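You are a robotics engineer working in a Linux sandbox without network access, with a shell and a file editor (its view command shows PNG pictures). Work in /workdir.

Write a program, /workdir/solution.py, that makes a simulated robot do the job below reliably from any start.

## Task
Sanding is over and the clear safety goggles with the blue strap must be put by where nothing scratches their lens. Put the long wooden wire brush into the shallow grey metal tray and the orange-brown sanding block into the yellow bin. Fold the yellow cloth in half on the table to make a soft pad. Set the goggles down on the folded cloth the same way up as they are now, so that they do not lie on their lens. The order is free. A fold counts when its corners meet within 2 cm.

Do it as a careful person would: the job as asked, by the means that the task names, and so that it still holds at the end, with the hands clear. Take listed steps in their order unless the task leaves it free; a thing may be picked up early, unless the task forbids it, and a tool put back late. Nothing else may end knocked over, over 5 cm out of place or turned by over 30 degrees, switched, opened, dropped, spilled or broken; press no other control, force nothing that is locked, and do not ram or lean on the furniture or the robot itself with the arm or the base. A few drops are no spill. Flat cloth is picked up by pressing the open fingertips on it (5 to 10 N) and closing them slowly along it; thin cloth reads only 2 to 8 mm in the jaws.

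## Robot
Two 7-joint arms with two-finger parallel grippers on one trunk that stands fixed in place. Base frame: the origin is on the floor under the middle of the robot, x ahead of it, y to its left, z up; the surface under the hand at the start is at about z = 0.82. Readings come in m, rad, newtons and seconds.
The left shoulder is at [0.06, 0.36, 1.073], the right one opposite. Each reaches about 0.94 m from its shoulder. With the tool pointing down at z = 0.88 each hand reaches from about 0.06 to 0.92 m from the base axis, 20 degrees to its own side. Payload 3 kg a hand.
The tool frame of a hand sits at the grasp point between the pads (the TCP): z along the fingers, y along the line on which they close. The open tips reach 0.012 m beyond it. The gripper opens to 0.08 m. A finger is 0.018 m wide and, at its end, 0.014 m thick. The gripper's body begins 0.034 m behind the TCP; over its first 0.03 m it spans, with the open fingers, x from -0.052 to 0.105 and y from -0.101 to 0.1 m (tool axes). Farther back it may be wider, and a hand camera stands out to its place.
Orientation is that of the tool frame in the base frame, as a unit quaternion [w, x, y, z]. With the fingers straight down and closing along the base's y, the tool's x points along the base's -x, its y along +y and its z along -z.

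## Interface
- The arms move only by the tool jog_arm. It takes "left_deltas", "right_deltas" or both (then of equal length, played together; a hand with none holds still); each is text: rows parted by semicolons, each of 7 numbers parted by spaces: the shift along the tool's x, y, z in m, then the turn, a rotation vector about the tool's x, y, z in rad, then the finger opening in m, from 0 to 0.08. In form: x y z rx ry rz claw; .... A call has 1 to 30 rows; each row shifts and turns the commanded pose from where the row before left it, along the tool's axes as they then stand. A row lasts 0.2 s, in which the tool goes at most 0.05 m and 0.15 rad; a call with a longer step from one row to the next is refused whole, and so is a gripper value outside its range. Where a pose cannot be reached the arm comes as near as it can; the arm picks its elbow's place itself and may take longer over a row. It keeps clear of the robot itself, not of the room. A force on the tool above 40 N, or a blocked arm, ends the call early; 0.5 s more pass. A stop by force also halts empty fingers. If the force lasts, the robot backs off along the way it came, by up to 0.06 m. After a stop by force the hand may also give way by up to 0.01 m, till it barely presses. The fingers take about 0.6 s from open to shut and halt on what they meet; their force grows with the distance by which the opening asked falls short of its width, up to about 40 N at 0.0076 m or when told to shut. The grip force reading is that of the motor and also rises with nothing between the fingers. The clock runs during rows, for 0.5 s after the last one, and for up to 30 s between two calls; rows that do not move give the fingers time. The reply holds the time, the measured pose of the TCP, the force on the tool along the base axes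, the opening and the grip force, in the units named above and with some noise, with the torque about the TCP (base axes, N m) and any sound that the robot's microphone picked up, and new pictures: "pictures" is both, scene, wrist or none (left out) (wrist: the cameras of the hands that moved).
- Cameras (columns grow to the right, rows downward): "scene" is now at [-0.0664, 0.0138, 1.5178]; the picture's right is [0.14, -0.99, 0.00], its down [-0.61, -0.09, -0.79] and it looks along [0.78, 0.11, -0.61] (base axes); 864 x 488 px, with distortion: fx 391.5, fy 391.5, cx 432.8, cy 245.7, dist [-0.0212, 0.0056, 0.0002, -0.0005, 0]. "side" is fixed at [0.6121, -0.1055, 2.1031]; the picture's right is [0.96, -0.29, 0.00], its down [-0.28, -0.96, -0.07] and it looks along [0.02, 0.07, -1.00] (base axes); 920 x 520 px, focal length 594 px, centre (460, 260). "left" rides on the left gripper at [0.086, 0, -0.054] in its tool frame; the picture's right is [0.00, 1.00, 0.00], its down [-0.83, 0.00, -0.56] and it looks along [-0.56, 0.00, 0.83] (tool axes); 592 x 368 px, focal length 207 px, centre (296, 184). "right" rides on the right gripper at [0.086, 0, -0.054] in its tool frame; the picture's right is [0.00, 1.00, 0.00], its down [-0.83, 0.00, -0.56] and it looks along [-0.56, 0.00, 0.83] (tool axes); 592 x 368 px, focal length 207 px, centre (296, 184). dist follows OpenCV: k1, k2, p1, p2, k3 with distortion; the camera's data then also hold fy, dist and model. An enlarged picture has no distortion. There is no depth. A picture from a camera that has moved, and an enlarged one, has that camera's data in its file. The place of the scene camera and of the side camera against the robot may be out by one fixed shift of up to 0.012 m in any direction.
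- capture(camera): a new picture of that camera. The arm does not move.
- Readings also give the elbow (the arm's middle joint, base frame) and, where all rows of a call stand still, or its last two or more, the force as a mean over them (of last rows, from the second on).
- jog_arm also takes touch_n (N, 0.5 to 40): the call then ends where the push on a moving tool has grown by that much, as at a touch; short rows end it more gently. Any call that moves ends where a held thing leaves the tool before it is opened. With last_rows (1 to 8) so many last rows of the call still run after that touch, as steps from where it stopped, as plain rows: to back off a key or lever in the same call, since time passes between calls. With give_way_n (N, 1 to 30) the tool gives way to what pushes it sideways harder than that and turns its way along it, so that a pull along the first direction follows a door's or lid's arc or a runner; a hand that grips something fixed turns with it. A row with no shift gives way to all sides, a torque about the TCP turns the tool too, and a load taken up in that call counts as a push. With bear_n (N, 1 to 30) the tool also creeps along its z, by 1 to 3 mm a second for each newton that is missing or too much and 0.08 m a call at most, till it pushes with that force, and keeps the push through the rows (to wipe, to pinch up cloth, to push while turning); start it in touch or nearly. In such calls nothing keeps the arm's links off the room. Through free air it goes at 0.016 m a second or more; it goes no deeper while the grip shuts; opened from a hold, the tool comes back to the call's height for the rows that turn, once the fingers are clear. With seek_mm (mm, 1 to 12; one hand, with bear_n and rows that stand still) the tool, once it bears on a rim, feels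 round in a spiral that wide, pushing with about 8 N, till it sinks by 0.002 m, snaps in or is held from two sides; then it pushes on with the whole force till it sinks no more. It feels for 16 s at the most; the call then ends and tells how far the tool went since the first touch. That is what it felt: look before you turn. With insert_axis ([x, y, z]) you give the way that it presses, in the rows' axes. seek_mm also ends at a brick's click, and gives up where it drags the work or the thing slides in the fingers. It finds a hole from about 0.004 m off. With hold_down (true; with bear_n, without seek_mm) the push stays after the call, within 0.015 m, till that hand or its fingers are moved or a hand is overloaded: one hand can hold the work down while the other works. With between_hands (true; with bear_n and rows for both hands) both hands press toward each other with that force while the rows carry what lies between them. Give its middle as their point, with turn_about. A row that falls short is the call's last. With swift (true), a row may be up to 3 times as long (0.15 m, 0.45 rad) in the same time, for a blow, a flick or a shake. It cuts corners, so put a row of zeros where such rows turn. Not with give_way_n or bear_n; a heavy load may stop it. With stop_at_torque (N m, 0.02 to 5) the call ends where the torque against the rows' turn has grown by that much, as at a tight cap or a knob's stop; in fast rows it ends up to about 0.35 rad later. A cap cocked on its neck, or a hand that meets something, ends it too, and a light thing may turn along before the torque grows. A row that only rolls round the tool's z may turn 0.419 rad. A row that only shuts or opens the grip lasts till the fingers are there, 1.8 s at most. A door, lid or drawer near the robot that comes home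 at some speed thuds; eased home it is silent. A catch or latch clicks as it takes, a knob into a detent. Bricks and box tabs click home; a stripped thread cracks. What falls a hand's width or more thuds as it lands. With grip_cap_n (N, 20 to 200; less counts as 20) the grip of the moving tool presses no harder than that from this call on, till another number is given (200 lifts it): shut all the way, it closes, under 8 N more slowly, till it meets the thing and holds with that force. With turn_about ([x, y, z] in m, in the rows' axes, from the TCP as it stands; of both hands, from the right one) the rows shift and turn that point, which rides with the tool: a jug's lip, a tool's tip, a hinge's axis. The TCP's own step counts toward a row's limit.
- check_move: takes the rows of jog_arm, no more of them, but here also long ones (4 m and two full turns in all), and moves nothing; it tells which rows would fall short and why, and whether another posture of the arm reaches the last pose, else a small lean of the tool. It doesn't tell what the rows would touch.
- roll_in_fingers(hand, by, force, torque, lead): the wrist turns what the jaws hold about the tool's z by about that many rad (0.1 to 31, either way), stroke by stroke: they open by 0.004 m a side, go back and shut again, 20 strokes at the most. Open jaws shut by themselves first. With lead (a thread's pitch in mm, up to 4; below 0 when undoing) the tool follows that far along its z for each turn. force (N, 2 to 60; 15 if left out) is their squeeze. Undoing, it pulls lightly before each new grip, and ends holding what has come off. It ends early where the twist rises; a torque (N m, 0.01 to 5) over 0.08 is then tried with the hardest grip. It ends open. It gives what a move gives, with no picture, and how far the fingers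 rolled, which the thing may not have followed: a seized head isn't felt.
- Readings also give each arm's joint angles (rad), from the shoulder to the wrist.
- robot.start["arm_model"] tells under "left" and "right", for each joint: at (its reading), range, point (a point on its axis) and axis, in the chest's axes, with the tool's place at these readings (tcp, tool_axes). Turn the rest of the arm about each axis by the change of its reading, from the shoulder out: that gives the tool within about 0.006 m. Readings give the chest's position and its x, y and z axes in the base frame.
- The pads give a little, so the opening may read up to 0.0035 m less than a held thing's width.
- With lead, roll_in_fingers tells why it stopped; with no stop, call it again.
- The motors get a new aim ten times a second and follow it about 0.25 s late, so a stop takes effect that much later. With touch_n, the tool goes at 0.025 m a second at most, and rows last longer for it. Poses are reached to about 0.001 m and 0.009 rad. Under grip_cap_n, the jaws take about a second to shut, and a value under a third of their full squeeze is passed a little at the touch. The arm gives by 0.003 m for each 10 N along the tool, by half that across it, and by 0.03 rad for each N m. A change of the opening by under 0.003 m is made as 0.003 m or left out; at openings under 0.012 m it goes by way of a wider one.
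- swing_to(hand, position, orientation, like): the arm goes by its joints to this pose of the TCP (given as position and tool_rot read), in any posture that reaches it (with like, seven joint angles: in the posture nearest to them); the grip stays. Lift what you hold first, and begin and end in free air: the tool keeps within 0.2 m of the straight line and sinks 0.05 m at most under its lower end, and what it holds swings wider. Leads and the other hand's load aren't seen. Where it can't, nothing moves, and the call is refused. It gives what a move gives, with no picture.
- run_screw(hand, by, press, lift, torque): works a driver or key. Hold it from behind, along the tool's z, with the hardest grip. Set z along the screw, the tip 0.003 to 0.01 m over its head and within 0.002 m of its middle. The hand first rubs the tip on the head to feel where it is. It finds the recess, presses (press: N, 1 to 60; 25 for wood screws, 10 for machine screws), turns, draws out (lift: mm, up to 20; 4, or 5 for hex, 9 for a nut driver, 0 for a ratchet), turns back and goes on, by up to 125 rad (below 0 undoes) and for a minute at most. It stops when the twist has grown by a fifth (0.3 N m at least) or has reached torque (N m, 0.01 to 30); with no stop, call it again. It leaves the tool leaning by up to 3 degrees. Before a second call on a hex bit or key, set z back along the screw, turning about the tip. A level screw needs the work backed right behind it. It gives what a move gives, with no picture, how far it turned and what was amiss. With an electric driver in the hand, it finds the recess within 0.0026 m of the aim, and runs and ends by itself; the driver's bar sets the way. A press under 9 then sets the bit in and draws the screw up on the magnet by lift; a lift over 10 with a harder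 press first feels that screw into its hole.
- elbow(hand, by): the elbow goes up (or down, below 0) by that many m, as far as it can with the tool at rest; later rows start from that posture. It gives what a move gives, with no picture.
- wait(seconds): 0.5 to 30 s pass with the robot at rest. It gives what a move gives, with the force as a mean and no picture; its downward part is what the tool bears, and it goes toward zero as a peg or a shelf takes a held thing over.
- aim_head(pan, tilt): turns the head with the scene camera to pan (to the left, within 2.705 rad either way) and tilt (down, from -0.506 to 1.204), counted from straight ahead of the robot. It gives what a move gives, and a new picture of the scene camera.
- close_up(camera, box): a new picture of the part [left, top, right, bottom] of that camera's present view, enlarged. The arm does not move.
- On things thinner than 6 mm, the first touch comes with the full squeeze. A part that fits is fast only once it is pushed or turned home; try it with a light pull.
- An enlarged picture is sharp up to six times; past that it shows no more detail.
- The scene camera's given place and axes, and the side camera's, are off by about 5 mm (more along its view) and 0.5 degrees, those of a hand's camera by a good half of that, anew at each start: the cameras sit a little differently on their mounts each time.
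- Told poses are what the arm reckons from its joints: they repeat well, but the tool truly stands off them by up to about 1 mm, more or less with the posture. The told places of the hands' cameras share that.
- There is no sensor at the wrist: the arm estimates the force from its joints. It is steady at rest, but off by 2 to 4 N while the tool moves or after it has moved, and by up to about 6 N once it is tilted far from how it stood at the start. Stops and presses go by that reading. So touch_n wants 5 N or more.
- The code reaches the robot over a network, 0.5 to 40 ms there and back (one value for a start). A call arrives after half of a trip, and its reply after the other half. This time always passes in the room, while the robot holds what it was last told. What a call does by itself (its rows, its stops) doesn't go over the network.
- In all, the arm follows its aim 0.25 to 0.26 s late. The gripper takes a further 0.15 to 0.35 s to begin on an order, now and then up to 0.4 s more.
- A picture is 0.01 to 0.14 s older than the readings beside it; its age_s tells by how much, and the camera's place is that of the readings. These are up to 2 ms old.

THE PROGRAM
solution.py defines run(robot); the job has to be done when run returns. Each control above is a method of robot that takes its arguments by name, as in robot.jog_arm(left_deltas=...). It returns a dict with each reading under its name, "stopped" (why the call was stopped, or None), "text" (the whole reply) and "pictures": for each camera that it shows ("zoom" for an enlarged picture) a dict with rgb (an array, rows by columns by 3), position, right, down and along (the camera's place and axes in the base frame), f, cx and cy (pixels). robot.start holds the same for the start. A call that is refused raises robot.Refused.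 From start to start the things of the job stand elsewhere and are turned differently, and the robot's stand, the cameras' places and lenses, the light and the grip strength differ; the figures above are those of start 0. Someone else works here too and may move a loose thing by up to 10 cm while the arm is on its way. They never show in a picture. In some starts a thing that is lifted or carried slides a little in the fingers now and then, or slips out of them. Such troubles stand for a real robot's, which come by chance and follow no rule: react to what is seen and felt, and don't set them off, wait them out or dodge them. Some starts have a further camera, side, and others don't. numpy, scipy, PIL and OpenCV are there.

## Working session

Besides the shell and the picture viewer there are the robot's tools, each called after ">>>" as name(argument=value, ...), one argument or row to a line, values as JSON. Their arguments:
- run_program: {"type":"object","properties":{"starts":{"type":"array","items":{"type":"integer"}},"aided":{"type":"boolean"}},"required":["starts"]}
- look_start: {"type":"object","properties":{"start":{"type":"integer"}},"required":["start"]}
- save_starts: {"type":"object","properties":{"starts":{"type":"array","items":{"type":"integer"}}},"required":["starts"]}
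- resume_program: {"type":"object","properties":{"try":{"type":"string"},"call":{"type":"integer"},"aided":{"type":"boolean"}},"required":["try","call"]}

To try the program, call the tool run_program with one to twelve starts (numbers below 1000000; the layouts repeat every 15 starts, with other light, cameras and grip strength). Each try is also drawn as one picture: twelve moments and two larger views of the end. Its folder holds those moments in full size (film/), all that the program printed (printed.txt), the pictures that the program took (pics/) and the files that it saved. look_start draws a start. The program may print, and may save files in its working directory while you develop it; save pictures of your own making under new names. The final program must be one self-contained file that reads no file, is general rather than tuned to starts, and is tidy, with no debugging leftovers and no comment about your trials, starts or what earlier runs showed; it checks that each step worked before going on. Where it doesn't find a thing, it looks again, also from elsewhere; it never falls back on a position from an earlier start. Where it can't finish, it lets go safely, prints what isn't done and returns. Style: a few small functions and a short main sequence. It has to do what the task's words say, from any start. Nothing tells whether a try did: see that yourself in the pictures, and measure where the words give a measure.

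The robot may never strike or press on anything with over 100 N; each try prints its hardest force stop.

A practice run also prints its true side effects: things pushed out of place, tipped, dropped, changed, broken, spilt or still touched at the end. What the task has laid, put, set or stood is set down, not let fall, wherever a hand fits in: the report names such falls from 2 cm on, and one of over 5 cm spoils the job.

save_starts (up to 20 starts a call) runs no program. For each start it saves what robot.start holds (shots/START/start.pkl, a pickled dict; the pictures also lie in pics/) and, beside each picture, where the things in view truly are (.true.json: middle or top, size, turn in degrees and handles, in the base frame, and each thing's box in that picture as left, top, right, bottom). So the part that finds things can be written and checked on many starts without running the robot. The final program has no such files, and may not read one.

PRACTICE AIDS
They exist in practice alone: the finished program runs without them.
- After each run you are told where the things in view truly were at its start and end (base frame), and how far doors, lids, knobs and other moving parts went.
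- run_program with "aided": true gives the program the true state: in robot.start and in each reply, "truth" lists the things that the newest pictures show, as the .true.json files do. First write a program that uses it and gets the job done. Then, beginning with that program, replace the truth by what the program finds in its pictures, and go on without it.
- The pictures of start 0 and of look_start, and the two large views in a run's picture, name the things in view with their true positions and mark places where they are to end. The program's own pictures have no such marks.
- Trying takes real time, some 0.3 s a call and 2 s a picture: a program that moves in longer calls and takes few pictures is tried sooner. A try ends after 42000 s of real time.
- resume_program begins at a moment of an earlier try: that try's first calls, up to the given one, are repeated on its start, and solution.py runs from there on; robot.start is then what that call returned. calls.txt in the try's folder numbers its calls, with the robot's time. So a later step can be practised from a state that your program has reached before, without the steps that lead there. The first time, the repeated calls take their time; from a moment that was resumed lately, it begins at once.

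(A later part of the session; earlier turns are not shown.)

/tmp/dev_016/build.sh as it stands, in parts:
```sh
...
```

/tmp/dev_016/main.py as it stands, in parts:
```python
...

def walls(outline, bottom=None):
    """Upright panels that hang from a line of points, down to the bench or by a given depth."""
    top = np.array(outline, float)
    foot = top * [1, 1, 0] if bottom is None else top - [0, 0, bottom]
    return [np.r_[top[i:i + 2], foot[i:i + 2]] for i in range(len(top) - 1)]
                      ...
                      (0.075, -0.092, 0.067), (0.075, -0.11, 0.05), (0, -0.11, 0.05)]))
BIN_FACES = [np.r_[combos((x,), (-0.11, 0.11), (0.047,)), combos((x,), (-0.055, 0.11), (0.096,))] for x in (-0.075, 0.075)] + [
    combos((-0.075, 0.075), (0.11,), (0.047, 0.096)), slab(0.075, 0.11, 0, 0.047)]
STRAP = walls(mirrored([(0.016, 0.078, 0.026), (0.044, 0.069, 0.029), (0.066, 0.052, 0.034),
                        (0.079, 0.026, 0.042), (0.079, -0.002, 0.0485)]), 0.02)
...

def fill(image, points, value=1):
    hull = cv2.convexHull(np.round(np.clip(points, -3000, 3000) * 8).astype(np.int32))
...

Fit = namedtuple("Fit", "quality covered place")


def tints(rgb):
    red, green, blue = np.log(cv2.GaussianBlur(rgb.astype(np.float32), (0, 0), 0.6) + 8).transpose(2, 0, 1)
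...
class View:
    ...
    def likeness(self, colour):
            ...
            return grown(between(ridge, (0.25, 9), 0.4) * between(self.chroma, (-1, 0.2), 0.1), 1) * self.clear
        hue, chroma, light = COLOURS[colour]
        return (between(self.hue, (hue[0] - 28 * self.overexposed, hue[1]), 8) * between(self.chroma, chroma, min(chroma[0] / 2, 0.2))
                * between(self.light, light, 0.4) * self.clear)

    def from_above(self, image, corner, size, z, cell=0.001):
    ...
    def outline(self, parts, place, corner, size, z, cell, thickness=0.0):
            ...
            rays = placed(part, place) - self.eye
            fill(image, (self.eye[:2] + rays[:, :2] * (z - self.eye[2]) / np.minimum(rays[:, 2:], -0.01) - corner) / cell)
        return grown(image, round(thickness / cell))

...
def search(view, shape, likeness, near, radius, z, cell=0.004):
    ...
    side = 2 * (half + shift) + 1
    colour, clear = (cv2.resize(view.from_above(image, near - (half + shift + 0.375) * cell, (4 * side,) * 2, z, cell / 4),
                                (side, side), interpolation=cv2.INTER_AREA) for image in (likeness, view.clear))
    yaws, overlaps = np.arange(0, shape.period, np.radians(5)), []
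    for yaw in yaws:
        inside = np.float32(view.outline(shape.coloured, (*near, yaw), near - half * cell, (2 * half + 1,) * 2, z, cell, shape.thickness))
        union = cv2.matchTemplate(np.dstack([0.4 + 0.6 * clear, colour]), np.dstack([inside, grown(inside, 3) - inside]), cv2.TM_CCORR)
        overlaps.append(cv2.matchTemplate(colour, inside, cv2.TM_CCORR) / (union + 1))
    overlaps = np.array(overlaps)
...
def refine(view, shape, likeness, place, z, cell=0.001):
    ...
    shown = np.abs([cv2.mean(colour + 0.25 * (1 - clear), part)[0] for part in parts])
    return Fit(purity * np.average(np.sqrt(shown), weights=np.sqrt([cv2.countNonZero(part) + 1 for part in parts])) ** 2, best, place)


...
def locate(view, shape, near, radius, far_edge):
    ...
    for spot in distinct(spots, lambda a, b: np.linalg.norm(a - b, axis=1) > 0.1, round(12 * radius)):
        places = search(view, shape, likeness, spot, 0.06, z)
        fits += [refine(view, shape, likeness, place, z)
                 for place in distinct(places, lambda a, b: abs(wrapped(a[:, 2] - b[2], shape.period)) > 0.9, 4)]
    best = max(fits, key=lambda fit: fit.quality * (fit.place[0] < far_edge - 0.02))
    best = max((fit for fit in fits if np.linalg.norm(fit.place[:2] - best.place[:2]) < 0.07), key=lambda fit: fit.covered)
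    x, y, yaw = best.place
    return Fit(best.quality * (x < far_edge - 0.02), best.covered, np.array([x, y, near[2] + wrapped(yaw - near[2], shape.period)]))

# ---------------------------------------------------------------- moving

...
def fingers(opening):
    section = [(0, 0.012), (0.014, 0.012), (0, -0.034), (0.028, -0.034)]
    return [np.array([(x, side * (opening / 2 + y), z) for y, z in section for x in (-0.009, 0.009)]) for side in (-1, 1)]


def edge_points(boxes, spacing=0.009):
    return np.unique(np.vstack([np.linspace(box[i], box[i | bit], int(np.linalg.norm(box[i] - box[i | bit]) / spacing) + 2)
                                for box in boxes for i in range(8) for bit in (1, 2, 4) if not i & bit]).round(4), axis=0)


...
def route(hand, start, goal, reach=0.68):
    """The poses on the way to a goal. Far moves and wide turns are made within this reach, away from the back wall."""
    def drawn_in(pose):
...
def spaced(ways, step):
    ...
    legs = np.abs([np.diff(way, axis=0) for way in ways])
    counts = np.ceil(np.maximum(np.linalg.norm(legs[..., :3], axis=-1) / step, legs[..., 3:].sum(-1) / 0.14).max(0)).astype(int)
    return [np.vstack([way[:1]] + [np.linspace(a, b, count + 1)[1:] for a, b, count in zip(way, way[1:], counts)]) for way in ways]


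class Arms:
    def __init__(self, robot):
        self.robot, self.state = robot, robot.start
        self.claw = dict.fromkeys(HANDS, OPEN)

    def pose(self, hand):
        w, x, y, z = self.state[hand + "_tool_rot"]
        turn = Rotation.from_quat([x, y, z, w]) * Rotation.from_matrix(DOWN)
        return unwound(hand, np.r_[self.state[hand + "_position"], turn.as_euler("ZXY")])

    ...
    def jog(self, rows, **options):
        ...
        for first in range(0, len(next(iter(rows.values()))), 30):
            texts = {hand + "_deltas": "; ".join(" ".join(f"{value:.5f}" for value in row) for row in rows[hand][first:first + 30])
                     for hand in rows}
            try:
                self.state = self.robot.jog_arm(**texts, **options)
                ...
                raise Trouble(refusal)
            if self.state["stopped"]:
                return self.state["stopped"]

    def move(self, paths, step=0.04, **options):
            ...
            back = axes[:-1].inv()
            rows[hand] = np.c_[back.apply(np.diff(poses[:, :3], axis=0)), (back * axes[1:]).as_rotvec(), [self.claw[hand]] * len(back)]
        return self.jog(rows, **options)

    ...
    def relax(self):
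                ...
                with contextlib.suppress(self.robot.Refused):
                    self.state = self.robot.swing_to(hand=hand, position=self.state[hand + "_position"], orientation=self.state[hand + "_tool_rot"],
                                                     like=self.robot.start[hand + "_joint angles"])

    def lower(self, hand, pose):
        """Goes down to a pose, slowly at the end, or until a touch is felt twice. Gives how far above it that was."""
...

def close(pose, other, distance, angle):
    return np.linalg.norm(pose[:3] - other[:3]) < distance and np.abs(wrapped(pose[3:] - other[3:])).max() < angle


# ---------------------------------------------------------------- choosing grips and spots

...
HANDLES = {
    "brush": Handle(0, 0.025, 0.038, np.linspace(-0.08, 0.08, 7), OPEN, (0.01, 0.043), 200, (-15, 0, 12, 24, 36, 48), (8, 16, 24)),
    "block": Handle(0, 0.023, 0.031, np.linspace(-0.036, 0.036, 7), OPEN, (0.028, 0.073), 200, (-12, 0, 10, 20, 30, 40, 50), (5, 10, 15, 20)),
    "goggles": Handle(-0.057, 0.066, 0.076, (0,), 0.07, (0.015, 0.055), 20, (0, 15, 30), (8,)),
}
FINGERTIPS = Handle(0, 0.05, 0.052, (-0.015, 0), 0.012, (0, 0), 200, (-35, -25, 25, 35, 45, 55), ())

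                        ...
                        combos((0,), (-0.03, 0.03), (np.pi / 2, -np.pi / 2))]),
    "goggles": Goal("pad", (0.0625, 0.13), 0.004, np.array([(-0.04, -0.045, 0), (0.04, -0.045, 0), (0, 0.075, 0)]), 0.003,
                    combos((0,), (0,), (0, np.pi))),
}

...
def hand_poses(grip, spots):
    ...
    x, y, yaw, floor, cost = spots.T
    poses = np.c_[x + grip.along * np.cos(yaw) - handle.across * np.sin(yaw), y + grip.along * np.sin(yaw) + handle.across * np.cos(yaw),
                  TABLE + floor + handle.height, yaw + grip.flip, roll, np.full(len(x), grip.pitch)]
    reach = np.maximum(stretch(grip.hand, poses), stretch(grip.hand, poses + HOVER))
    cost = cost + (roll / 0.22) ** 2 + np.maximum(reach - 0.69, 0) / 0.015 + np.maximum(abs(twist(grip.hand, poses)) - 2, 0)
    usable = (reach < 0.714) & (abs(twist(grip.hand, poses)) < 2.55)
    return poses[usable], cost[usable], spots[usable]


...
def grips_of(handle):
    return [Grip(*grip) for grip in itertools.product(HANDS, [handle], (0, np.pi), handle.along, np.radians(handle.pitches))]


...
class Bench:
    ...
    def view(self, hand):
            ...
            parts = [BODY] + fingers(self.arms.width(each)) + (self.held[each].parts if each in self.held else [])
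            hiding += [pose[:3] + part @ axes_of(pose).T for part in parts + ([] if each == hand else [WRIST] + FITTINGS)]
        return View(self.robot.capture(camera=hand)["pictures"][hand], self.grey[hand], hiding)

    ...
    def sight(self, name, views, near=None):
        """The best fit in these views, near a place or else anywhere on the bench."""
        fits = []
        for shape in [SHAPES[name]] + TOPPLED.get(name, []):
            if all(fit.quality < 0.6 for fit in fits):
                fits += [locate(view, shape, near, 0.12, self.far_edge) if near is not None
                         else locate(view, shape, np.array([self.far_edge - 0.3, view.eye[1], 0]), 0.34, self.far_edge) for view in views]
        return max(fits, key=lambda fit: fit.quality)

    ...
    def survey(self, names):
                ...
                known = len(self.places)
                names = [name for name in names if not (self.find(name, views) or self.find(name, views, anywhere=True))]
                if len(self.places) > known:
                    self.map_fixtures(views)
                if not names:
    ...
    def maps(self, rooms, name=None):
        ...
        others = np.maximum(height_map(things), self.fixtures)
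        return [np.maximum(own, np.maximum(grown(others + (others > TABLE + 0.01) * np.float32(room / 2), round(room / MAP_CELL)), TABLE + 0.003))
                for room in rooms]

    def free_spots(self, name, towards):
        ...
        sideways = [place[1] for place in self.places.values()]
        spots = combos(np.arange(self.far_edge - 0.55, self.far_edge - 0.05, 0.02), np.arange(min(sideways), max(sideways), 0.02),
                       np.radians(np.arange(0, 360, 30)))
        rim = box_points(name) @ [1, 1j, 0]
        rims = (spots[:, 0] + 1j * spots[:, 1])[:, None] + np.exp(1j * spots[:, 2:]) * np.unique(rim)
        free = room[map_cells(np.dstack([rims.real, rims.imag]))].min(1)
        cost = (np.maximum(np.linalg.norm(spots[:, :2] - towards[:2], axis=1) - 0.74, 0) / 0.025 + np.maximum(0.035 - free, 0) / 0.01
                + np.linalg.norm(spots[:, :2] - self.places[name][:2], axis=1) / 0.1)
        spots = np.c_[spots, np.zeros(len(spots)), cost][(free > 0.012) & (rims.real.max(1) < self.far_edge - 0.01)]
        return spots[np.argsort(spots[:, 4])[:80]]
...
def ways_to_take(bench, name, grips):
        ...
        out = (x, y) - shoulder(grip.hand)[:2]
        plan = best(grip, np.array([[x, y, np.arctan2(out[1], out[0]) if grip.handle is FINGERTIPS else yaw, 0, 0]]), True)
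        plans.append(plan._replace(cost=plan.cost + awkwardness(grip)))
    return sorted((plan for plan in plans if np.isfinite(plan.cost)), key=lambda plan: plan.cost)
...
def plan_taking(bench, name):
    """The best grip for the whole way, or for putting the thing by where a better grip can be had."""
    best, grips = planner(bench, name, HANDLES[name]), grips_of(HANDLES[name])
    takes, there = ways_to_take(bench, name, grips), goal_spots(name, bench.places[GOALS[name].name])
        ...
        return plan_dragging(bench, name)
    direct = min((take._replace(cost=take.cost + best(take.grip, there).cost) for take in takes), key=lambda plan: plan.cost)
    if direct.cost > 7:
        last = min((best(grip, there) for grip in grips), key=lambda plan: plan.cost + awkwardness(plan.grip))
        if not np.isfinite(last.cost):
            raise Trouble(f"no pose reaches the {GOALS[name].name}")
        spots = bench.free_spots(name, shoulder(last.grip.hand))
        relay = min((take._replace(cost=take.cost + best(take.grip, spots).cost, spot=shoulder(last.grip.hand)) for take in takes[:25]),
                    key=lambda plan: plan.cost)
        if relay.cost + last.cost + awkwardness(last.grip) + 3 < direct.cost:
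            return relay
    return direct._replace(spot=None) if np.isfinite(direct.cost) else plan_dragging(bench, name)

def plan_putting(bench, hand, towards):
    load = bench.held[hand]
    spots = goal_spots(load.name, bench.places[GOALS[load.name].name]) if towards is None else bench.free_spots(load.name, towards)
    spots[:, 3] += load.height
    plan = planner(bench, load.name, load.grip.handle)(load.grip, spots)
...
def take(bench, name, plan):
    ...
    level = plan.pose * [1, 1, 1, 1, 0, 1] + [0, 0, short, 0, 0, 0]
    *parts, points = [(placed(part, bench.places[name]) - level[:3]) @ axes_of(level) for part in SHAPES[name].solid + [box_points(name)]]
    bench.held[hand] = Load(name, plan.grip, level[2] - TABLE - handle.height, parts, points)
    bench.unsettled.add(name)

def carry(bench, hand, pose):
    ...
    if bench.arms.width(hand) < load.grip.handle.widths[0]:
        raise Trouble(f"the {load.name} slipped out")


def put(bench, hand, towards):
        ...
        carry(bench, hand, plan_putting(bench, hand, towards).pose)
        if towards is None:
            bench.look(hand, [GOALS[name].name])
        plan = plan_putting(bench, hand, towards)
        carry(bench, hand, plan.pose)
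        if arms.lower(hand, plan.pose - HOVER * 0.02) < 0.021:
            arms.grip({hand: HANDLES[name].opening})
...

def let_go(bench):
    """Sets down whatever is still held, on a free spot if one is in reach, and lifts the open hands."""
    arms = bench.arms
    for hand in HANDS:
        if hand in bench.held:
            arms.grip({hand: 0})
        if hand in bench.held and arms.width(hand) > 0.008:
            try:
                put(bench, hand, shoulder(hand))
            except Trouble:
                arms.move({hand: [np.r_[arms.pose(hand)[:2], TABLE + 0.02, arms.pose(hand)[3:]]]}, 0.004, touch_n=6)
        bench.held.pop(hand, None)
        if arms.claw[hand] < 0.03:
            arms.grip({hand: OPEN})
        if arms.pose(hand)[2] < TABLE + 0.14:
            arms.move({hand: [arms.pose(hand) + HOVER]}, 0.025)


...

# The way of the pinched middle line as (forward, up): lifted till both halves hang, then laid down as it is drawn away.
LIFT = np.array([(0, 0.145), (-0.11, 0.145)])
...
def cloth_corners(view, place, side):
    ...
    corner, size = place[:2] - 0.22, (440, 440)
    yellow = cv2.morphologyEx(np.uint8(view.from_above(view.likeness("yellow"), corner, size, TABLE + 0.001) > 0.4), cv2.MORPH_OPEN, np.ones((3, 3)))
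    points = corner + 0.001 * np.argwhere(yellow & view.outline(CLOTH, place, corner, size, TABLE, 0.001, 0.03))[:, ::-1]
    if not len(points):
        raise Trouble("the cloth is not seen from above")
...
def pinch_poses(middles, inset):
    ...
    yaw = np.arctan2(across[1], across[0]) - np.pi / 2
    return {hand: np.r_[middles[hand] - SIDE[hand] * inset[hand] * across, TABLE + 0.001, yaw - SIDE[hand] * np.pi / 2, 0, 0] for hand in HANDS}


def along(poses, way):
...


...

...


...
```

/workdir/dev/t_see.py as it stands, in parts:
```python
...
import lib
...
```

```bash
cd /workdir/dev && python3 - <<'EOF'
from sub import sub
sub('p1_shapes.py',
'''BIN_FACES = [np.r_[combos((x,), (-0.11, 0.11), (0.047,)), combos((x,), (-0.055, 0.11), (0.096,))] for x in (-0.075, 0.075)] + [
    combos((-0.075, 0.075), (0.11,), (0.047, 0.096)), slab(0.075, 0.11, 0, 0.047)]
''',
'''BIN_SIDES = [np.r_[combos((x,), (-0.11, 0.11), (0.047,)), combos((x,), (-0.055, 0.11), (0.096,))]
             for x in (-0.075, 0.075)]
BIN_FACES = BIN_SIDES + [combos((-0.075, 0.075), (0.11,), (0.047, 0.096)), slab(0.075, 0.11, 0, 0.047)]
''',
'''def walls(outline, bottom=None):''','''def walls(outline, depth=None):''',
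'''top * [1, 1, 0] if bottom is None else top - [0, 0, bottom]''','''top * [1, 1, 0] if depth is None else top - [0, 0, depth]''',
'''def fill(image, points, value=1):''','''def close(pose, other, distance, angle):
    return np.linalg.norm(pose[:3] - other[:3]) < distance and np.abs(wrapped(pose[3:] - other[3:])).max() < angle


def fill(image, points, value=1):''')

sub('p2_see.py',
'''}


Fit = namedtuple''','''}

Fit = namedtuple''',
'''        hue, chroma, light = COLOURS[colour]
        return (between(self.hue, (hue[0] - 28 * self.overexposed, hue[1]), 8) * between(self.chroma, chroma, min(chroma[0] / 2, 0.2))
                * between(self.light, light, 0.4) * self.clear)
''','''        hue, chroma, light = COLOURS[colour]
        return (between(self.hue, (hue[0] - 28 * self.overexposed, hue[1]), 8)
                * between(self.chroma, chroma, min(chroma[0] / 2, 0.2)) * between(self.light, light, 0.4) * self.clear)
''',
'''            fill(image, (self.eye[:2] + rays[:, :2] * (z - self.eye[2]) / np.minimum(rays[:, 2:], -0.01) - corner) / cell)
''','''            points = self.eye[:2] + rays[:, :2] * (z - self.eye[2]) / np.minimum(rays[:, 2:], -0.01)
            fill(image, (points - corner) / cell)
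''',
'''    colour, clear = (cv2.resize(view.from_above(image, near - (half + shift + 0.375) * cell, (4 * side,) * 2, z, cell / 4),
                                (side, side), interpolation=cv2.INTER_AREA) for image in (likeness, view.clear))
    yaws, overlaps = np.arange(0, shape.period, np.radians(5)), []
    for yaw in yaws:
        inside = np.float32(view.outline(shape.coloured, (*near, yaw), near - half * cell, (2 * half + 1,) * 2, z, cell, shape.thickness))
        union = cv2.matchTemplate(np.dstack([0.4 + 0.6 * clear, colour]), np.dstack([inside, grown(inside, 3) - inside]), cv2.TM_CCORR)
''','''    fine = (view.from_above(image, near - (half + shift + 0.375) * cell, (4 * side,) * 2, z, cell / 4)
            for image in (likeness, view.clear))
    colour, clear = (cv2.resize(image, (side, side), interpolation=cv2.INTER_AREA) for image in fine)
    corner, size = near - half * cell, (2 * half + 1,) * 2
    yaws, overlaps = np.arange(0, shape.period, np.radians(5)), []
    for yaw in yaws:
        inside = np.float32(view.outline(shape.coloured, (*near, yaw), corner, size, z, cell, shape.thickness))
        round_it = grown(inside, 3) - inside
        union = cv2.matchTemplate(np.dstack([0.4 + 0.6 * clear, colour]), np.dstack([inside, round_it]), cv2.TM_CCORR)
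''',
'''    return Fit(purity * np.average(np.sqrt(shown), weights=np.sqrt([cv2.countNonZero(part) + 1 for part in parts])) ** 2, best, place)
''','''    weights = np.sqrt([cv2.countNonZero(part) + 1 for part in parts])
    return Fit(purity * np.average(np.sqrt(shown), weights=weights) ** 2, best, place)
''',
'''        places = search(view, shape, likeness, spot, 0.06, z)
        fits += [refine(view, shape, likeness, place, z)
                 for place in distinct(places, lambda a, b: abs(wrapped(a[:, 2] - b[2], shape.period)) > 0.9, 4)]
    best = max(fits, key=lambda fit: fit.quality * (fit.place[0] < far_edge - 0.02))
    best = max((fit for fit in fits if np.linalg.norm(fit.place[:2] - best.place[:2]) < 0.07), key=lambda fit: fit.covered)
    x, y, yaw = best.place
    return Fit(best.quality * (x < far_edge - 0.02), best.covered, np.array([x, y, near[2] + wrapped(yaw - near[2], shape.period)]))
''','''        places = search(view, shape, likeness, spot, 0.06, z)
        places = distinct(places, lambda a, b: abs(wrapped(a[:, 2] - b[2], shape.period)) > 0.9, 4)
        fits += [refine(view, shape, likeness, place, z) for place in places]
    likeliest = max(fits, key=lambda fit: fit.quality * (fit.place[0] < far_edge - 0.02))
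    rivals = [fit for fit in fits if np.linalg.norm(fit.place[:2] - likeliest.place[:2]) < 0.07]
    quality, covered, (x, y, yaw) = max(rivals, key=lambda fit: fit.covered)
    yaw = near[2] + wrapped(yaw - near[2], shape.period)
    return Fit(quality * (x < far_edge - 0.02), covered, np.array([x, y, yaw]))
''')

sub('p3_move.py',
'''    return [np.array([(x, side * (opening / 2 + y), z) for y, z in section for x in (-0.009, 0.009)]) for side in (-1, 1)]
''','''    return [np.array([(x, side * (opening / 2 + y), z) for y, z in section for x in (-0.009, 0.009)])
            for side in (-1, 1)]
''',
'''    return np.unique(np.vstack([np.linspace(box[i], box[i | bit], int(np.linalg.norm(box[i] - box[i | bit]) / spacing) + 2)
                                for box in boxes for i in range(8) for bit in (1, 2, 4) if not i & bit]).round(4), axis=0)
''','''    edges = [(box[i], box[i | bit]) for box in boxes for i in range(8) for bit in (1, 2, 4) if not i & bit]
    points = np.vstack([np.linspace(a, b, int(np.linalg.norm(a - b) / spacing) + 2) for a, b in edges])
    return np.unique(points.round(4), axis=0)
''',
'''    """The poses on the way to a goal. Far moves and wide turns are made within this reach, away from the back wall."""''',
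'''    """The poses on the way to a goal. Far moves and wide turns are made within this reach, off the back wall."""''',
'''    counts = np.ceil(np.maximum(np.linalg.norm(legs[..., :3], axis=-1) / step, legs[..., 3:].sum(-1) / 0.14).max(0)).astype(int)
    return [np.vstack([way[:1]] + [np.linspace(a, b, count + 1)[1:] for a, b, count in zip(way, way[1:], counts)]) for way in ways]


class Arms:
''','''    counts = np.ceil(np.maximum(np.linalg.norm(legs[..., :3], axis=-1) / step, legs[..., 3:].sum(-1) / 0.14).max(0))
    return [np.vstack([way[:1]] + [np.linspace(a, b, int(count) + 1)[1:] for a, b, count in zip(way, way[1:], counts)])
            for way in ways]


def as_text(rows):
    return "; ".join(" ".join(f"{value:.5f}" for value in row) for row in rows)


class Arms:
    """Both arms' latest readings, and their moves."""

''',
'''            texts = {hand + "_deltas": "; ".join(" ".join(f"{value:.5f}" for value in row) for row in rows[hand][first:first + 30])
                     for hand in rows}
''','''            texts = {hand + "_deltas": as_text(rows[hand][first:first + 30]) for hand in rows}
''',
'''            if self.state["stopped"]:
                return self.state["stopped"]
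''','''            if "left the tool" in str(self.state["stopped"]):
                raise Trouble("it slipped out of the jaws")
            if self.state["stopped"]:
                return self.state["stopped"]
''',
'''            rows[hand] = np.c_[back.apply(np.diff(poses[:, :3], axis=0)), (back * axes[1:]).as_rotvec(), [self.claw[hand]] * len(back)]
''','''            shifts, turns = back.apply(np.diff(poses[:, :3], axis=0)), (back * axes[1:]).as_rotvec()
            rows[hand] = np.c_[shifts, turns, [self.claw[hand]] * len(shifts)]
''',
'''                    self.state = self.robot.swing_to(hand=hand, position=self.state[hand + "_position"], orientation=self.state[hand + "_tool_rot"],
                                                     like=self.robot.start[hand + "_joint angles"])
''','''                    self.state = self.robot.swing_to(hand=hand, position=self.state[hand + "_position"],
                                                     orientation=self.state[hand + "_tool_rot"],
                                                     like=self.robot.start[hand + "_joint angles"])
''',
'''

def close(pose, other, distance, angle):
    return np.linalg.norm(pose[:3] - other[:3]) < distance and np.abs(wrapped(pose[3:] - other[3:])).max() < angle
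''','')

sub('p4_plan.py',
'''    "brush": Handle(0, 0.025, 0.038, np.linspace(-0.08, 0.08, 7), OPEN, (0.01, 0.043), 200, (-15, 0, 12, 24, 36, 48), (8, 16, 24)),
    "block": Handle(0, 0.023, 0.031, np.linspace(-0.036, 0.036, 7), OPEN, (0.028, 0.073), 200, (-12, 0, 10, 20, 30, 40, 50), (5, 10, 15, 20)),
''','''    "brush": Handle(0, 0.025, 0.038, np.linspace(-0.08, 0.08, 7), OPEN, (0.01, 0.043), 200,
                    (-15, 0, 12, 24, 36, 48), (8, 16, 24)),
    "block": Handle(0, 0.023, 0.031, np.linspace(-0.036, 0.036, 7), OPEN, (0.028, 0.073), 200,
                    (-12, 0, 10, 20, 30, 40, 50), (5, 10, 15, 20)),
''',
'''    "goggles": Goal("pad", (0.0625, 0.13), 0.004, np.array([(-0.04, -0.045, 0), (0.04, -0.045, 0), (0, 0.075, 0)]), 0.003,
                    combos((0,), (0,), (0, np.pi))),
''','''    "goggles": Goal("pad", (0.0625, 0.13), 0.004, np.array([(-0.04, -0.045, 0), (0.04, -0.045, 0), (0, 0.075, 0)]),
                    0.003, combos((0,), (0,), (0, np.pi))),
''',
'''    poses = np.c_[x + grip.along * np.cos(yaw) - handle.across * np.sin(yaw), y + grip.along * np.sin(yaw) + handle.across * np.cos(yaw),
                  TABLE + floor + handle.height, yaw + grip.flip, roll, np.full(len(x), grip.pitch)]
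    reach = np.maximum(stretch(grip.hand, poses), stretch(grip.hand, poses + HOVER))
    cost = cost + (roll / 0.22) ** 2 + np.maximum(reach - 0.69, 0) / 0.015 + np.maximum(abs(twist(grip.hand, poses)) - 2, 0)
    usable = (reach < 0.714) & (abs(twist(grip.hand, poses)) < 2.55)
''','''    poses = np.c_[x + grip.along * np.cos(yaw) - handle.across * np.sin(yaw),
                  y + grip.along * np.sin(yaw) + handle.across * np.cos(yaw),
                  TABLE + floor + handle.height, yaw + grip.flip, roll, np.full(len(x), grip.pitch)]
    reach, wound = np.maximum(stretch(grip.hand, poses), stretch(grip.hand, poses + HOVER)), abs(twist(grip.hand, poses))
    cost = cost + (roll / 0.22) ** 2 + np.maximum(reach - 0.69, 0) / 0.015 + np.maximum(wound - 2, 0)
    usable = (reach < 0.714) & (wound < 2.55)
''',
'''    reach, wound = np.maximum(stretch(grip.hand, poses), stretch(grip.hand, poses + HOVER)), abs(twist(grip.hand, poses))
''','''    reach = np.maximum(stretch(grip.hand, poses), stretch(grip.hand, poses + HOVER))
    wound = abs(twist(grip.hand, poses))
''',
'''    return [Grip(*grip) for grip in itertools.product(HANDS, [handle], (0, np.pi), handle.along, np.radians(handle.pitches))]
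''','''    return [Grip(hand, handle, flip, along, np.radians(pitch))
            for hand, flip, along, pitch in itertools.product(HANDS, (0, np.pi), handle.along, handle.pitches)]
''')

sub('p5_bench.py',
'''            hiding += [pose[:3] + part @ axes_of(pose).T for part in parts + ([] if each == hand else [WRIST] + FITTINGS)]
''','''            parts += [] if each == hand else [WRIST] + FITTINGS
            hiding += [pose[:3] + part @ axes_of(pose).T for part in parts]
''',
'''        fits = []
        for shape in [SHAPES[name]] + TOPPLED.get(name, []):
            if all(fit.quality < 0.6 for fit in fits):
                fits += [locate(view, shape, near, 0.12, self.far_edge) if near is not None
                         else locate(view, shape, np.array([self.far_edge - 0.3, view.eye[1], 0]), 0.34, self.far_edge) for view in views]
''','''        areas = [(np.array([self.far_edge - 0.3, view.eye[1], 0]), 0.34) if near is None else (near, 0.12)
                 for view in views]
        fits = []
        for shape in [SHAPES[name]] + TOPPLED.get(name, []):
            if all(fit.quality < 0.6 for fit in fits):
                fits += [locate(view, shape, *area, self.far_edge) for view, area in zip(views, areas)]
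''',
'''                names = [name for name in names if not (self.find(name, views) or self.find(name, views, anywhere=True))]
''','''                names = [name for name in names
                         if not (self.find(name, views) or self.find(name, views, anywhere=True))]
''',
'''        return [np.maximum(own, np.maximum(grown(others + (others > TABLE + 0.01) * np.float32(room / 2), round(room / MAP_CELL)), TABLE + 0.003))
                for room in rooms]
''','''        widened = (grown(others + (others > TABLE + 0.01) * np.float32(room / 2), round(room / MAP_CELL))
                   for room in rooms)
        return [np.maximum(own, np.maximum(heights, TABLE + 0.003)) for heights in widened]
''',
'''        spots = combos(np.arange(self.far_edge - 0.55, self.far_edge - 0.05, 0.02), np.arange(min(sideways), max(sideways), 0.02),
                       np.radians(np.arange(0, 360, 30)))
''','''        spots = combos(np.arange(self.far_edge - 0.55, self.far_edge - 0.05, 0.02),
                       np.arange(min(sideways), max(sideways), 0.02), np.radians(np.arange(0, 360, 30)))
''',
'''        cost = (np.maximum(np.linalg.norm(spots[:, :2] - towards[:2], axis=1) - 0.74, 0) / 0.025 + np.maximum(0.035 - free, 0) / 0.01
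                + np.linalg.norm(spots[:, :2] - self.places[name][:2], axis=1) / 0.1)
''','''        reach, way = (np.linalg.norm(spots[:, :2] - point[:2], axis=1) for point in (towards, self.places[name]))
        cost = np.maximum(reach - 0.74, 0) / 0.025 + np.maximum(0.035 - free, 0) / 0.01 + way / 0.1
''')

sub('p6_job.py',
'''        plan = best(grip, np.array([[x, y, np.arctan2(out[1], out[0]) if grip.handle is FINGERTIPS else yaw, 0, 0]]), True)
''','''        heading = np.arctan2(out[1], out[0]) if grip.handle is FINGERTIPS else yaw
        plan = best(grip, np.array([[x, y, heading, 0, 0]]), taking=True)
''',
'''    direct = min((take._replace(cost=take.cost + best(take.grip, there).cost) for take in takes), key=lambda plan: plan.cost)
    if direct.cost > 7:
        last = min((best(grip, there) for grip in grips), key=lambda plan: plan.cost + awkwardness(plan.grip))
        if not np.isfinite(last.cost):
            raise Trouble(f"no pose reaches the {GOALS[name].name}")
        spots = bench.free_spots(name, shoulder(last.grip.hand))
        relay = min((take._replace(cost=take.cost + best(take.grip, spots).cost, spot=shoulder(last.grip.hand)) for take in takes[:25]),
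                    key=lambda plan: plan.cost)
        if relay.cost + last.cost + awkwardness(last.grip) + 3 < direct.cost:
            return relay
''','''
    def cheapest(plans, spots):
        return min((plan._replace(cost=plan.cost + best(plan.grip, spots).cost) for plan in plans),
                   key=lambda plan: plan.cost)

    direct = cheapest(takes, there)
    if direct.cost > 7:
        last = min((best(grip, there) for grip in grips), key=lambda plan: plan.cost + awkwardness(plan.grip))
        if not np.isfinite(last.cost):
            raise Trouble(f"no pose reaches the {GOALS[name].name}")
        relay = cheapest(takes[:25], bench.free_spots(name, shoulder(last.grip.hand)))
        if relay.cost + last.cost + awkwardness(last.grip) + 3 < direct.cost:
            return relay._replace(spot=shoulder(last.grip.hand))
''',
'''    """The best grip for the whole way, or for putting the thing by where a better grip can be had."""
''','''    """The best grip for the whole way, or else for putting the thing by towards the plan's spot, to grip it anew."""
''',
'''    spots = goal_spots(load.name, bench.places[GOALS[load.name].name]) if towards is None else bench.free_spots(load.name, towards)
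''','''    if towards is None:
        spots = goal_spots(load.name, bench.places[GOALS[load.name].name])
    else:
        spots = bench.free_spots(load.name, towards)
''',
'''    *parts, points = [(placed(part, bench.places[name]) - level[:3]) @ axes_of(level) for part in SHAPES[name].solid + [box_points(name)]]
''','''    *parts, points = [(placed(part, bench.places[name]) - level[:3]) @ axes_of(level)
                      for part in SHAPES[name].solid + [box_points(name)]]
''',
'''        raise Trouble(f"the {load.name} slipped out")
''','''        raise Trouble("it slipped out of the jaws")
''',
'''def let_go(bench):
    """Sets down whatever is still held, on a free spot if one is in reach, and lifts the open hands."""
    arms = bench.arms
    for hand in HANDS:
        if hand in bench.held:
            arms.grip({hand: 0})
        if hand in bench.held and arms.width(hand) > 0.008:
            try:
                put(bench, hand, shoulder(hand))
            except Trouble:
                arms.move({hand: [np.r_[arms.pose(hand)[:2], TABLE + 0.02, arms.pose(hand)[3:]]]}, 0.004, touch_n=6)
        bench.held.pop(hand, None)
        if arms.claw[hand] < 0.03:
            arms.grip({hand: OPEN})
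        if arms.pose(hand)[2] < TABLE + 0.14:
            arms.move({hand: [arms.pose(hand) + HOVER]}, 0.025)
''','''def unload(bench, hand):
    """Sets down what is still in the jaws: on a free spot if one is in reach, or else straight below."""
    arms = bench.arms
    arms.grip({hand: 0})
    with contextlib.suppress(Trouble):
        if arms.width(hand) > 0.008:
            put(bench, hand, shoulder(hand))
    if hand in bench.held and arms.width(hand) > 0.008:
        arms.move({hand: [np.r_[arms.pose(hand)[:2], TABLE + 0.02, arms.pose(hand)[3:]]]}, 0.004, touch_n=6)


def let_go(bench):
    """Leaves both hands empty, open and clear of the bench."""
    arms = bench.arms
    for hand in HANDS:
        with contextlib.suppress(Trouble):
            if hand in bench.held:
                unload(bench, hand)
        bench.held.pop(hand, None)
        with contextlib.suppress(Trouble):
            if arms.claw[hand] < 0.03:
                arms.grip({hand: OPEN})
            if arms.pose(hand)[2] < TABLE + 0.14:
                arms.move({hand: [arms.pose(hand) + HOVER]}, 0.025)
''')

sub('p7_cloth.py',
'''# The way of the pinched middle line as (forward, up): lifted till both halves hang, then laid down as it is drawn away.''',
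'''# The pinched middle line's way as (forward, up): lifted till both halves hang, then laid down as it is drawn away.''',
'''    yellow = cv2.morphologyEx(np.uint8(view.from_above(view.likeness("yellow"), corner, size, TABLE + 0.001) > 0.4), cv2.MORPH_OPEN, np.ones((3, 3)))
    points = corner + 0.001 * np.argwhere(yellow & view.outline(CLOTH, place, corner, size, TABLE, 0.001, 0.03))[:, ::-1]
''','''    yellow = np.uint8(view.from_above(view.likeness("yellow"), corner, size, TABLE + 0.001) > 0.4)
    around = view.outline(CLOTH, place, corner, size, TABLE, 0.001, 0.03)
    points = corner + 0.001 * np.argwhere(cv2.morphologyEx(yellow, cv2.MORPH_OPEN, np.ones((3, 3))) & around)[:, ::-1]
''',
'''    return {hand: np.r_[middles[hand] - SIDE[hand] * inset[hand] * across, TABLE + 0.001, yaw - SIDE[hand] * np.pi / 2, 0, 0] for hand in HANDS}
''','''    return {hand: np.r_[middles[hand] - side * inset[hand] * across, TABLE + 0.001, yaw - side * np.pi / 2, 0, 0]
            for hand, side in SIDE.items()}
''',
'''    return {hand: pose + np.array([[ahead * np.cos(yaw), ahead * np.sin(yaw), up, 0, 0, 0] for ahead, up in way]) for hand, pose in poses.items()}
''','''    shifts = np.array([[ahead * np.cos(yaw), ahead * np.sin(yaw), up, 0, 0, 0] for ahead, up in way])
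    return {hand: pose + shifts for hand, pose in poses.items()}
''',
'''    for left, right, shift in sorted(itertools.product((0, 0.015, 0.03, 0.045), (0, 0.015, 0.03), (0, -0.03, 0.03, -0.06, -0.09)),
                                     key=lambda option: 4 * option[0] + 4 * option[1] + abs(option[2])):
        poses, lay_down = pinch_poses(middles, {"left": 0.025 + left, "right": 0.025 + right}), LAY_DOWN + [shift, 0]
        if left + right < 0.05 and all(rises(path, points, maps).max() < 0.003 for path in along(poses, [(0, 0.013), *lay_down]).values()):
''','''    options = itertools.product((0, 0.015, 0.03, 0.045), (0, 0.015, 0.03), (0, -0.03, 0.03, -0.06, -0.09))
    for left, right, shift in sorted(options, key=lambda option: 4 * option[0] + 4 * option[1] + abs(option[2])):
        poses, lay_down = pinch_poses(middles, {"left": 0.025 + left, "right": 0.025 + right}), LAY_DOWN + [shift, 0]
        paths = along(poses, [(0, 0.013), *lay_down]).values()
        if left + right < 0.05 and all(rises(path, points, maps).max() < 0.003 for path in paths):
''',
'''    rough = {hand: placed([0, 0.13 * SIDE[hand], 0], [*place[:2], wrapped(place[2], np.pi / 2)])[:2] for hand in HANDS}
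''','''    rough = {hand: placed([0, 0.13 * SIDE[hand], 0], [*place[:2], wrapped(place[2], np.pi / 2)])[:2] for hand in HANDS}
''',
'''    rows = [[0, 0, 0, 0, 0, 0.003 * (-1) ** row, opening] for row, opening in enumerate(np.linspace(start, end, 11)[1:])]
''','''    openings = np.linspace(start, end, 11)[1:]
    rows = [[0, 0, 0, 0, 0, 0.003 * (-1) ** row, opening] for row, opening in enumerate(openings)]
''',
'''    """Moves the fingers of both hands slowly along the cloth while they press on it."""''',
'''    """Slides the fingers of both hands along the cloth while they press on it. A slight roll paces the rows."""''',
'''def pinched(arms):
    return all(PINCHED[0] < arms.width(hand) < PINCHED[1] for hand in HANDS)


def pinch(bench, poses):
    """Pinches the middle line, and checks that each hand has as much cloth before it as behind it."""
''','''def evenly_pinched(bench, hand):
    """Whether the jaws hold cloth, with as much of it before them as behind them."""
    pose = bench.arms.pose(hand)
    ends = (cloth_corners(bench.view(hand), bench.places["cloth"], SIDE[hand]) - pose[:2]) @ axes_of(pose)[:2, 1]
    return PINCHED[0] < bench.arms.width(hand) < PINCHED[1] and abs(ends.sum()) < 0.016


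def pinch(bench, poses):
    """Pinches the middle line. After a poor pinch, it smooths the cloth out again."""
''',
'''    ends = [(cloth_corners(bench.view(hand), bench.places["cloth"], SIDE[hand]) - arms.pose(hand)[:2]) @ axes_of(poses[hand])[:2, 1] for hand in HANDS]
    if not pinched(arms) or np.abs(np.sum(ends, axis=1)).max() > 0.016:
''','''    if not all([evenly_pinched(bench, hand) for hand in HANDS]):
''',
'''    widths, lengths = np.linalg.norm([left[0] - left[1], right[0] - right[1]], axis=1), np.linalg.norm(left - right, axis=1)
    across = (left - right).sum(0)
''','''    widths = np.linalg.norm([left[0] - left[1], right[0] - right[1]], axis=1)
    lengths, across = np.linalg.norm(left - right, axis=1), (left - right).sum(0)
''')
EOF
sh build.sh dev; awk 'length>120 {print FILENAME": "FNR": "length": "$0}' main.py; wc -l main.py; python3 -c "import ast;ast.parse(open('main.py').read())"; cat t_plan.py | head -50; cat t_fit.py; cat data.py
```

```text
1021 main.py
import sys,time; sys.path.insert(0,'/workdir/dev')
from data import *
def mk(s):
    class R: start=pickle.load(open(f'/workdir/shots/{s}/start.pkl','rb'))
    b=Bench(R); T=things(s)
    b.places={n:true_place(T[k]) for n,k in NAMES.items()}
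    views=[x[2] for x in shots([s])]
    b.true_far=T['body repair table top']['top'][0]+0.308; b.seen_far=far_edge_of(views); b.far_edge=b.true_far-0.005
    b.map_fixtures(views)
    return b
def f(p): return f"{p.cost:4.1f} {p.grip.hand[0]} s{p.grip.along*1000:3.0f} ypr {np.degrees(wrapped(p.pose[[3,5,4]])).round()} z{(p.pose[2]-TABLE)*1000:3.0f} r{stretch(p.grip.hand,p.pose):.3f}"
def sim(b,name):
    out=[]
    for k in range(4):
        t0=time.time()
        try:
            p=plan_taking(b,name); h=p.grip.hand; dt=time.time()-t0
            if p.grip.handle is FINGERTIPS:
                way=b.free_spots(name,shoulder(h))[0,:2]-b.places[name][:2]; way*=min(1,0.09/np.linalg.norm(way)); b.places[name]=b.places[name]+[*way,0]
                out.append(f'DRAG {f(p)} by {way.round(3)}'); continue
            b.held[h]=Load(name,p.grip,p.pose[2]-TABLE-HANDLES[name].height,[],[])
            q=plan_putting(b,h,p.spot)
        except Trouble as e: out.append(str(e)); b.held={}; break
        out.append(f'take {f(p)} -> {"goal" if p.spot is None else "RELAY "+str(q.spot[:2].round(2))} {f(q)} ({dt:.1f}s)'); b.held={}; b.places[name]=q.spot[:3]
        if p.spot is None: break
    return out
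if __name__=='__main__':
  for s in eval(sys.argv[1]):
    b=mk(s); print('==',s,'far err',b.seen_far and round(b.seen_far-b.true_far,3))
    for name in (sys.argv[2].split(',') if len(sys.argv)>2 else ('block','brush','goggles')):
        if name=='goggles': c=b.places.pop('cloth'); b.places['pad']=c+[0.05,0,0]; b.names[0]='pad'
        for o in sim(b,name): print('  ',name[:5],o)
import sys; sys.path.insert(0,'/workdir/dev')
from data import *
from multiprocessing import Pool
cv2.setNumThreads(1)
names=sys.argv[1].split(','); starts=eval(sys.argv[2]) if len(sys.argv)>2 else ALL
def one(s):
    out=[]
    for tag,p,v,T in shots([s]):
        far=T['body repair table top']['top'][0]+0.308
        for n in names:
            tp=true_place(T[NAMES[n]]); t0=time.time()
            fit,_,pl=locate(v,n,np.array([0.68,0.25 if tag[-1]=='l' else -0.25,0]),0.34,far)
            inr=abs(tp[1]-(0.25 if tag[-1]=='l' else -0.25))<0.33
            out.append((n,tag,fit,*((pl-tp)[:2]*1000),np.degrees(wrapped(pl[2]-tp[2],SHAPES[n].period)),visible(v,n,tp)*inr,time.time()-t0))
    return out
R=sum(Pool(2).map(one,starts),[])
for n in names:
    r=[x for x in R if x[0]==n]; good=[x for x in r if np.hypot(x[3],x[4])<20 and abs(x[5])<15]; bad=[x for x in r if x not in good]
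    vis=[x for x in good if x[6]>0.8]
    print('==',n,'good',len(good),'fit pct',np.percentile([x[2] for x in vis],[0,5,25,50,100]).round(2),'err95',np.percentile(np.abs([x[3:6] for x in vis]),95,axis=0).round(1),'time',round(np.mean([x[7] for x in r]),2))
    F=lambda x:f'{x[1]}:{x[2]:.2f}({x[3]:.0f},{x[4]:.0f},{x[5]:.0f})v{x[6]:.1f}'
    print('  worst false',*[F(x) for x in sorted(bad,key=lambda x:-x[2])[:7]])
    print('  missed',*[F(x) for x in bad if x[6]>0.7][:10])
import sys,glob,pickle,json,os,time; sys.path.insert(0,'/workdir/dev')
import lib, main as M
from main import *
NAMES={'brush':'wire brush','block':'sanding block','goggles':'safety goggles','tray':'plug tray','bin':'parts bin','cloth':'polishing cloth'}
def locate(view,name,*a): return M.locate(view,SHAPES[name] if isinstance(name,str) else name,*a)
def things(s):
    T={}
    for f in glob.glob(f'/workdir/shots/{s%15}/pics/*.true.json'):
        for t in json.load(open(f))['things']: T[t['name']]=t
    return T
def true_place(t): return np.array([*t['centre'][:2],np.radians(t.get('yaw',-1))])
def hiding(pose,width,parts=()): return [pose[:3]+p@axes_of(pose).T for p in [BODY]+fingers(width)+list(parts)]
ALL=list(range(15))+list(range(100,140))
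def shots(starts=ALL,hands=HANDS):
    for s in starts:
        class R: start=pickle.load(open(f'/workdir/shots/{s}/start.pkl','rb'))
        a=Arms(R); T=things(s)
        for h in hands:
            p=R.start['pictures'][h]
            yield f'{s}{h[0]}',p,View(p,grey_of(p),hiding(a.pose(h),.08)),T
def run_views(run,keep=lambda v:True):
    d=glob.glob(f'/workdir/runs/{run}*')[0]; V=pickle.load(open(d+'/views.pkl','rb')); P=[p for p in sorted(glob.glob(d+'/pics/*.png')) if '/000_' not in p]
    for v,f in zip(V,P):
        if not keep(v): continue
        p=lib.load(f[:-4]); hid=v.get('hiding') or hiding(v['pose'],v['width'],v['held'].get(v['hand'],(0,()))[1])
        yield f"{run}:{v['n']}:{os.path.basename(f)[:-4]}",p,View(p,v['grey'],hid),v['truth'],v
def pixels(view,pts):
    r=(pts-view.eye)@view.camera.T; return r[:,:2]/r[:,2:]
def visible(view,name,place):
    px=pixels(view,placed(np.vstack(SHAPES[name].coloured),place)).round().astype(int)
    ok=(px[:,0]>=0)&(px[:,0]<592)&(px[:,1]>=0)&(px[:,1]<368)
    return view.clear[px[ok,1],px[ok,0]].sum()/len(px)
```

```bash
cd /workdir/dev && python3 - <<'EOF'
from sub import sub
sub('p6_job.py',
'''    arms = bench.arms
    arms.grip({hand: 0})
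    with contextlib.suppress(Trouble):
        if arms.width(hand) > 0.008:
            put(bench, hand, shoulder(hand))
    if hand in bench.held and arms.width(hand) > 0.008:
        arms.move({hand: [np.r_[arms.pose(hand)[:2], TABLE + 0.02, arms.pose(hand)[3:]]]}, 0.004, touch_n=6)
''','''    arms = bench.arms
    with contextlib.suppress(Trouble):
        if still_holds(bench, hand):
            put(bench, hand, shoulder(hand))
    if still_holds(bench, hand):
        arms.move({hand: [np.r_[arms.pose(hand)[:2], TABLE + 0.02, arms.pose(hand)[3:]]]}, 0.004, touch_n=6)
''',
'''def unload(bench, hand):''','''def still_holds(bench, hand):
    if hand in bench.held:
        bench.arms.grip({hand: 0})
        if bench.arms.width(hand) < 0.008:
            del bench.held[hand]
    return hand in bench.held


def unload(bench, hand):''',
'''        with contextlib.suppress(Trouble):
            if hand in bench.held:
                unload(bench, hand)
''','''        with contextlib.suppress(Trouble):
            unload(bench, hand)
''')
EOF
sh build.sh dev; python3 - <<'EOF'
# offline regression: old (016) and tidied code must give the same fits and plans
import sys,pickle,importlib.util,numpy as np,time
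def load(p,n):
    s=importlib.util.spec_from_file_location(n,p); m=importlib.util.module_from_spec(s); s.loader.exec_module(m); return m
old,new=load('/tmp/dev_016/main.py','old'),load('/workdir/dev/main.py','new')
for s in (0,5,13):
    out=[]
    for M in (old,new):
        class R:
            start=pickle.load(open(f'/workdir/shots/{s}/start.pkl','rb'))
            def capture(camera): return R.start
        b=M.Bench(R); views=[b.view(h) for h in M.HANDS]; b.far_edge=M.far_edge_of(views) or 0.96
        for n in ("cloth","bin","tray","block","brush","goggles"): b.find(n,views,anywhere=True)
        b.map_fixtures(views); o=[np.array(list(b.places.values())).ravel()]
        for n in ('block','brush'):
            try: p=M.plan_taking(b,n); o+=[p.pose,[p.cost],[0] if p.spot is None else p.spot]
            except Exception as e: print(s,n,repr(e))
        o.append(b.free_spots('block',M.shoulder('right'))[:5].ravel()); out.append(np.concatenate(o))
    print(s,len(out[0]),len(out[1]),np.abs(out[0]-out[1]).max())
EOF
```

```text
0 59 59 0.0
5 56 56 0.0
13 63 63 0.0
```

>>> run_program(
  starts=[57],
  aided=true,
)

```text
start 57: the program ran to its end; ended at 226 s after 100 calls; force stops 0; side effects: none; picture: runs/017_start57/film.png
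truly, at the start (base frame, m): wire brush middle [0.869, 0.199, 0.839], turned 98.0 degrees; silver plug tray top [0.5, -0.2, 0.824], turned 90.0 degrees; sanding block middle [0.774, 0.001, 0.837], turned -120.0 degrees; parts bin middle [0.731, -0.334, 0.87], turned -113.0 degrees; polishing cloth middle [0.499, 0.132, 0.821], its own corners [[0.632, -0.005, 0.821], [0.636, 0.256, 0.821], [0.373, 0.263, 0.821], [0.369, 0.002, 0.821]], 100% lying open; body repair table top top [0.61, -0.1, 0.82], turned 90.0 degrees; safety goggles middle [0.518, 0.402, 0.857], turned 141.0 degrees; plug tray middle [0.5, -0.2, 0.837], turned 90.0 degrees
truly, at the end (base frame, m): wire brush middle [0.492, -0.209, 0.838], turned -114.0 degrees; silver plug tray top [0.5, -0.2, 0.824], turned 90.0 degrees; sanding block middle [0.725, -0.335, 0.845], turned -111.0 degrees; parts bin middle [0.731, -0.334, 0.87], turned -113.0 degrees; polishing cloth middle [0.552, 0.13, 0.822], its own corners [[0.489, -0.003, 0.821], [0.494, 0.257, 0.821], [0.493, 0.258, 0.823], [0.493, 0.0, 0.823]], 57% lying open; body repair table top top [0.61, -0.1, 0.82], turned 90.0 degrees; safety goggles middle [0.551, 0.126, 0.859], turned 2.0 degrees; plug tray middle [0.5, -0.2, 0.837], turned 90.0 degrees; wheel weight middle [0.655, -0.307, 0.827], turned -101.0 degrees; wheel weight middle [0.67, -0.257, 0.827], turned -103.0 degrees
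block: the hand met something on its way down to the block
brush: it slipped out of the jaws
All done.
calls 100 t 222.2 cpu 48
```

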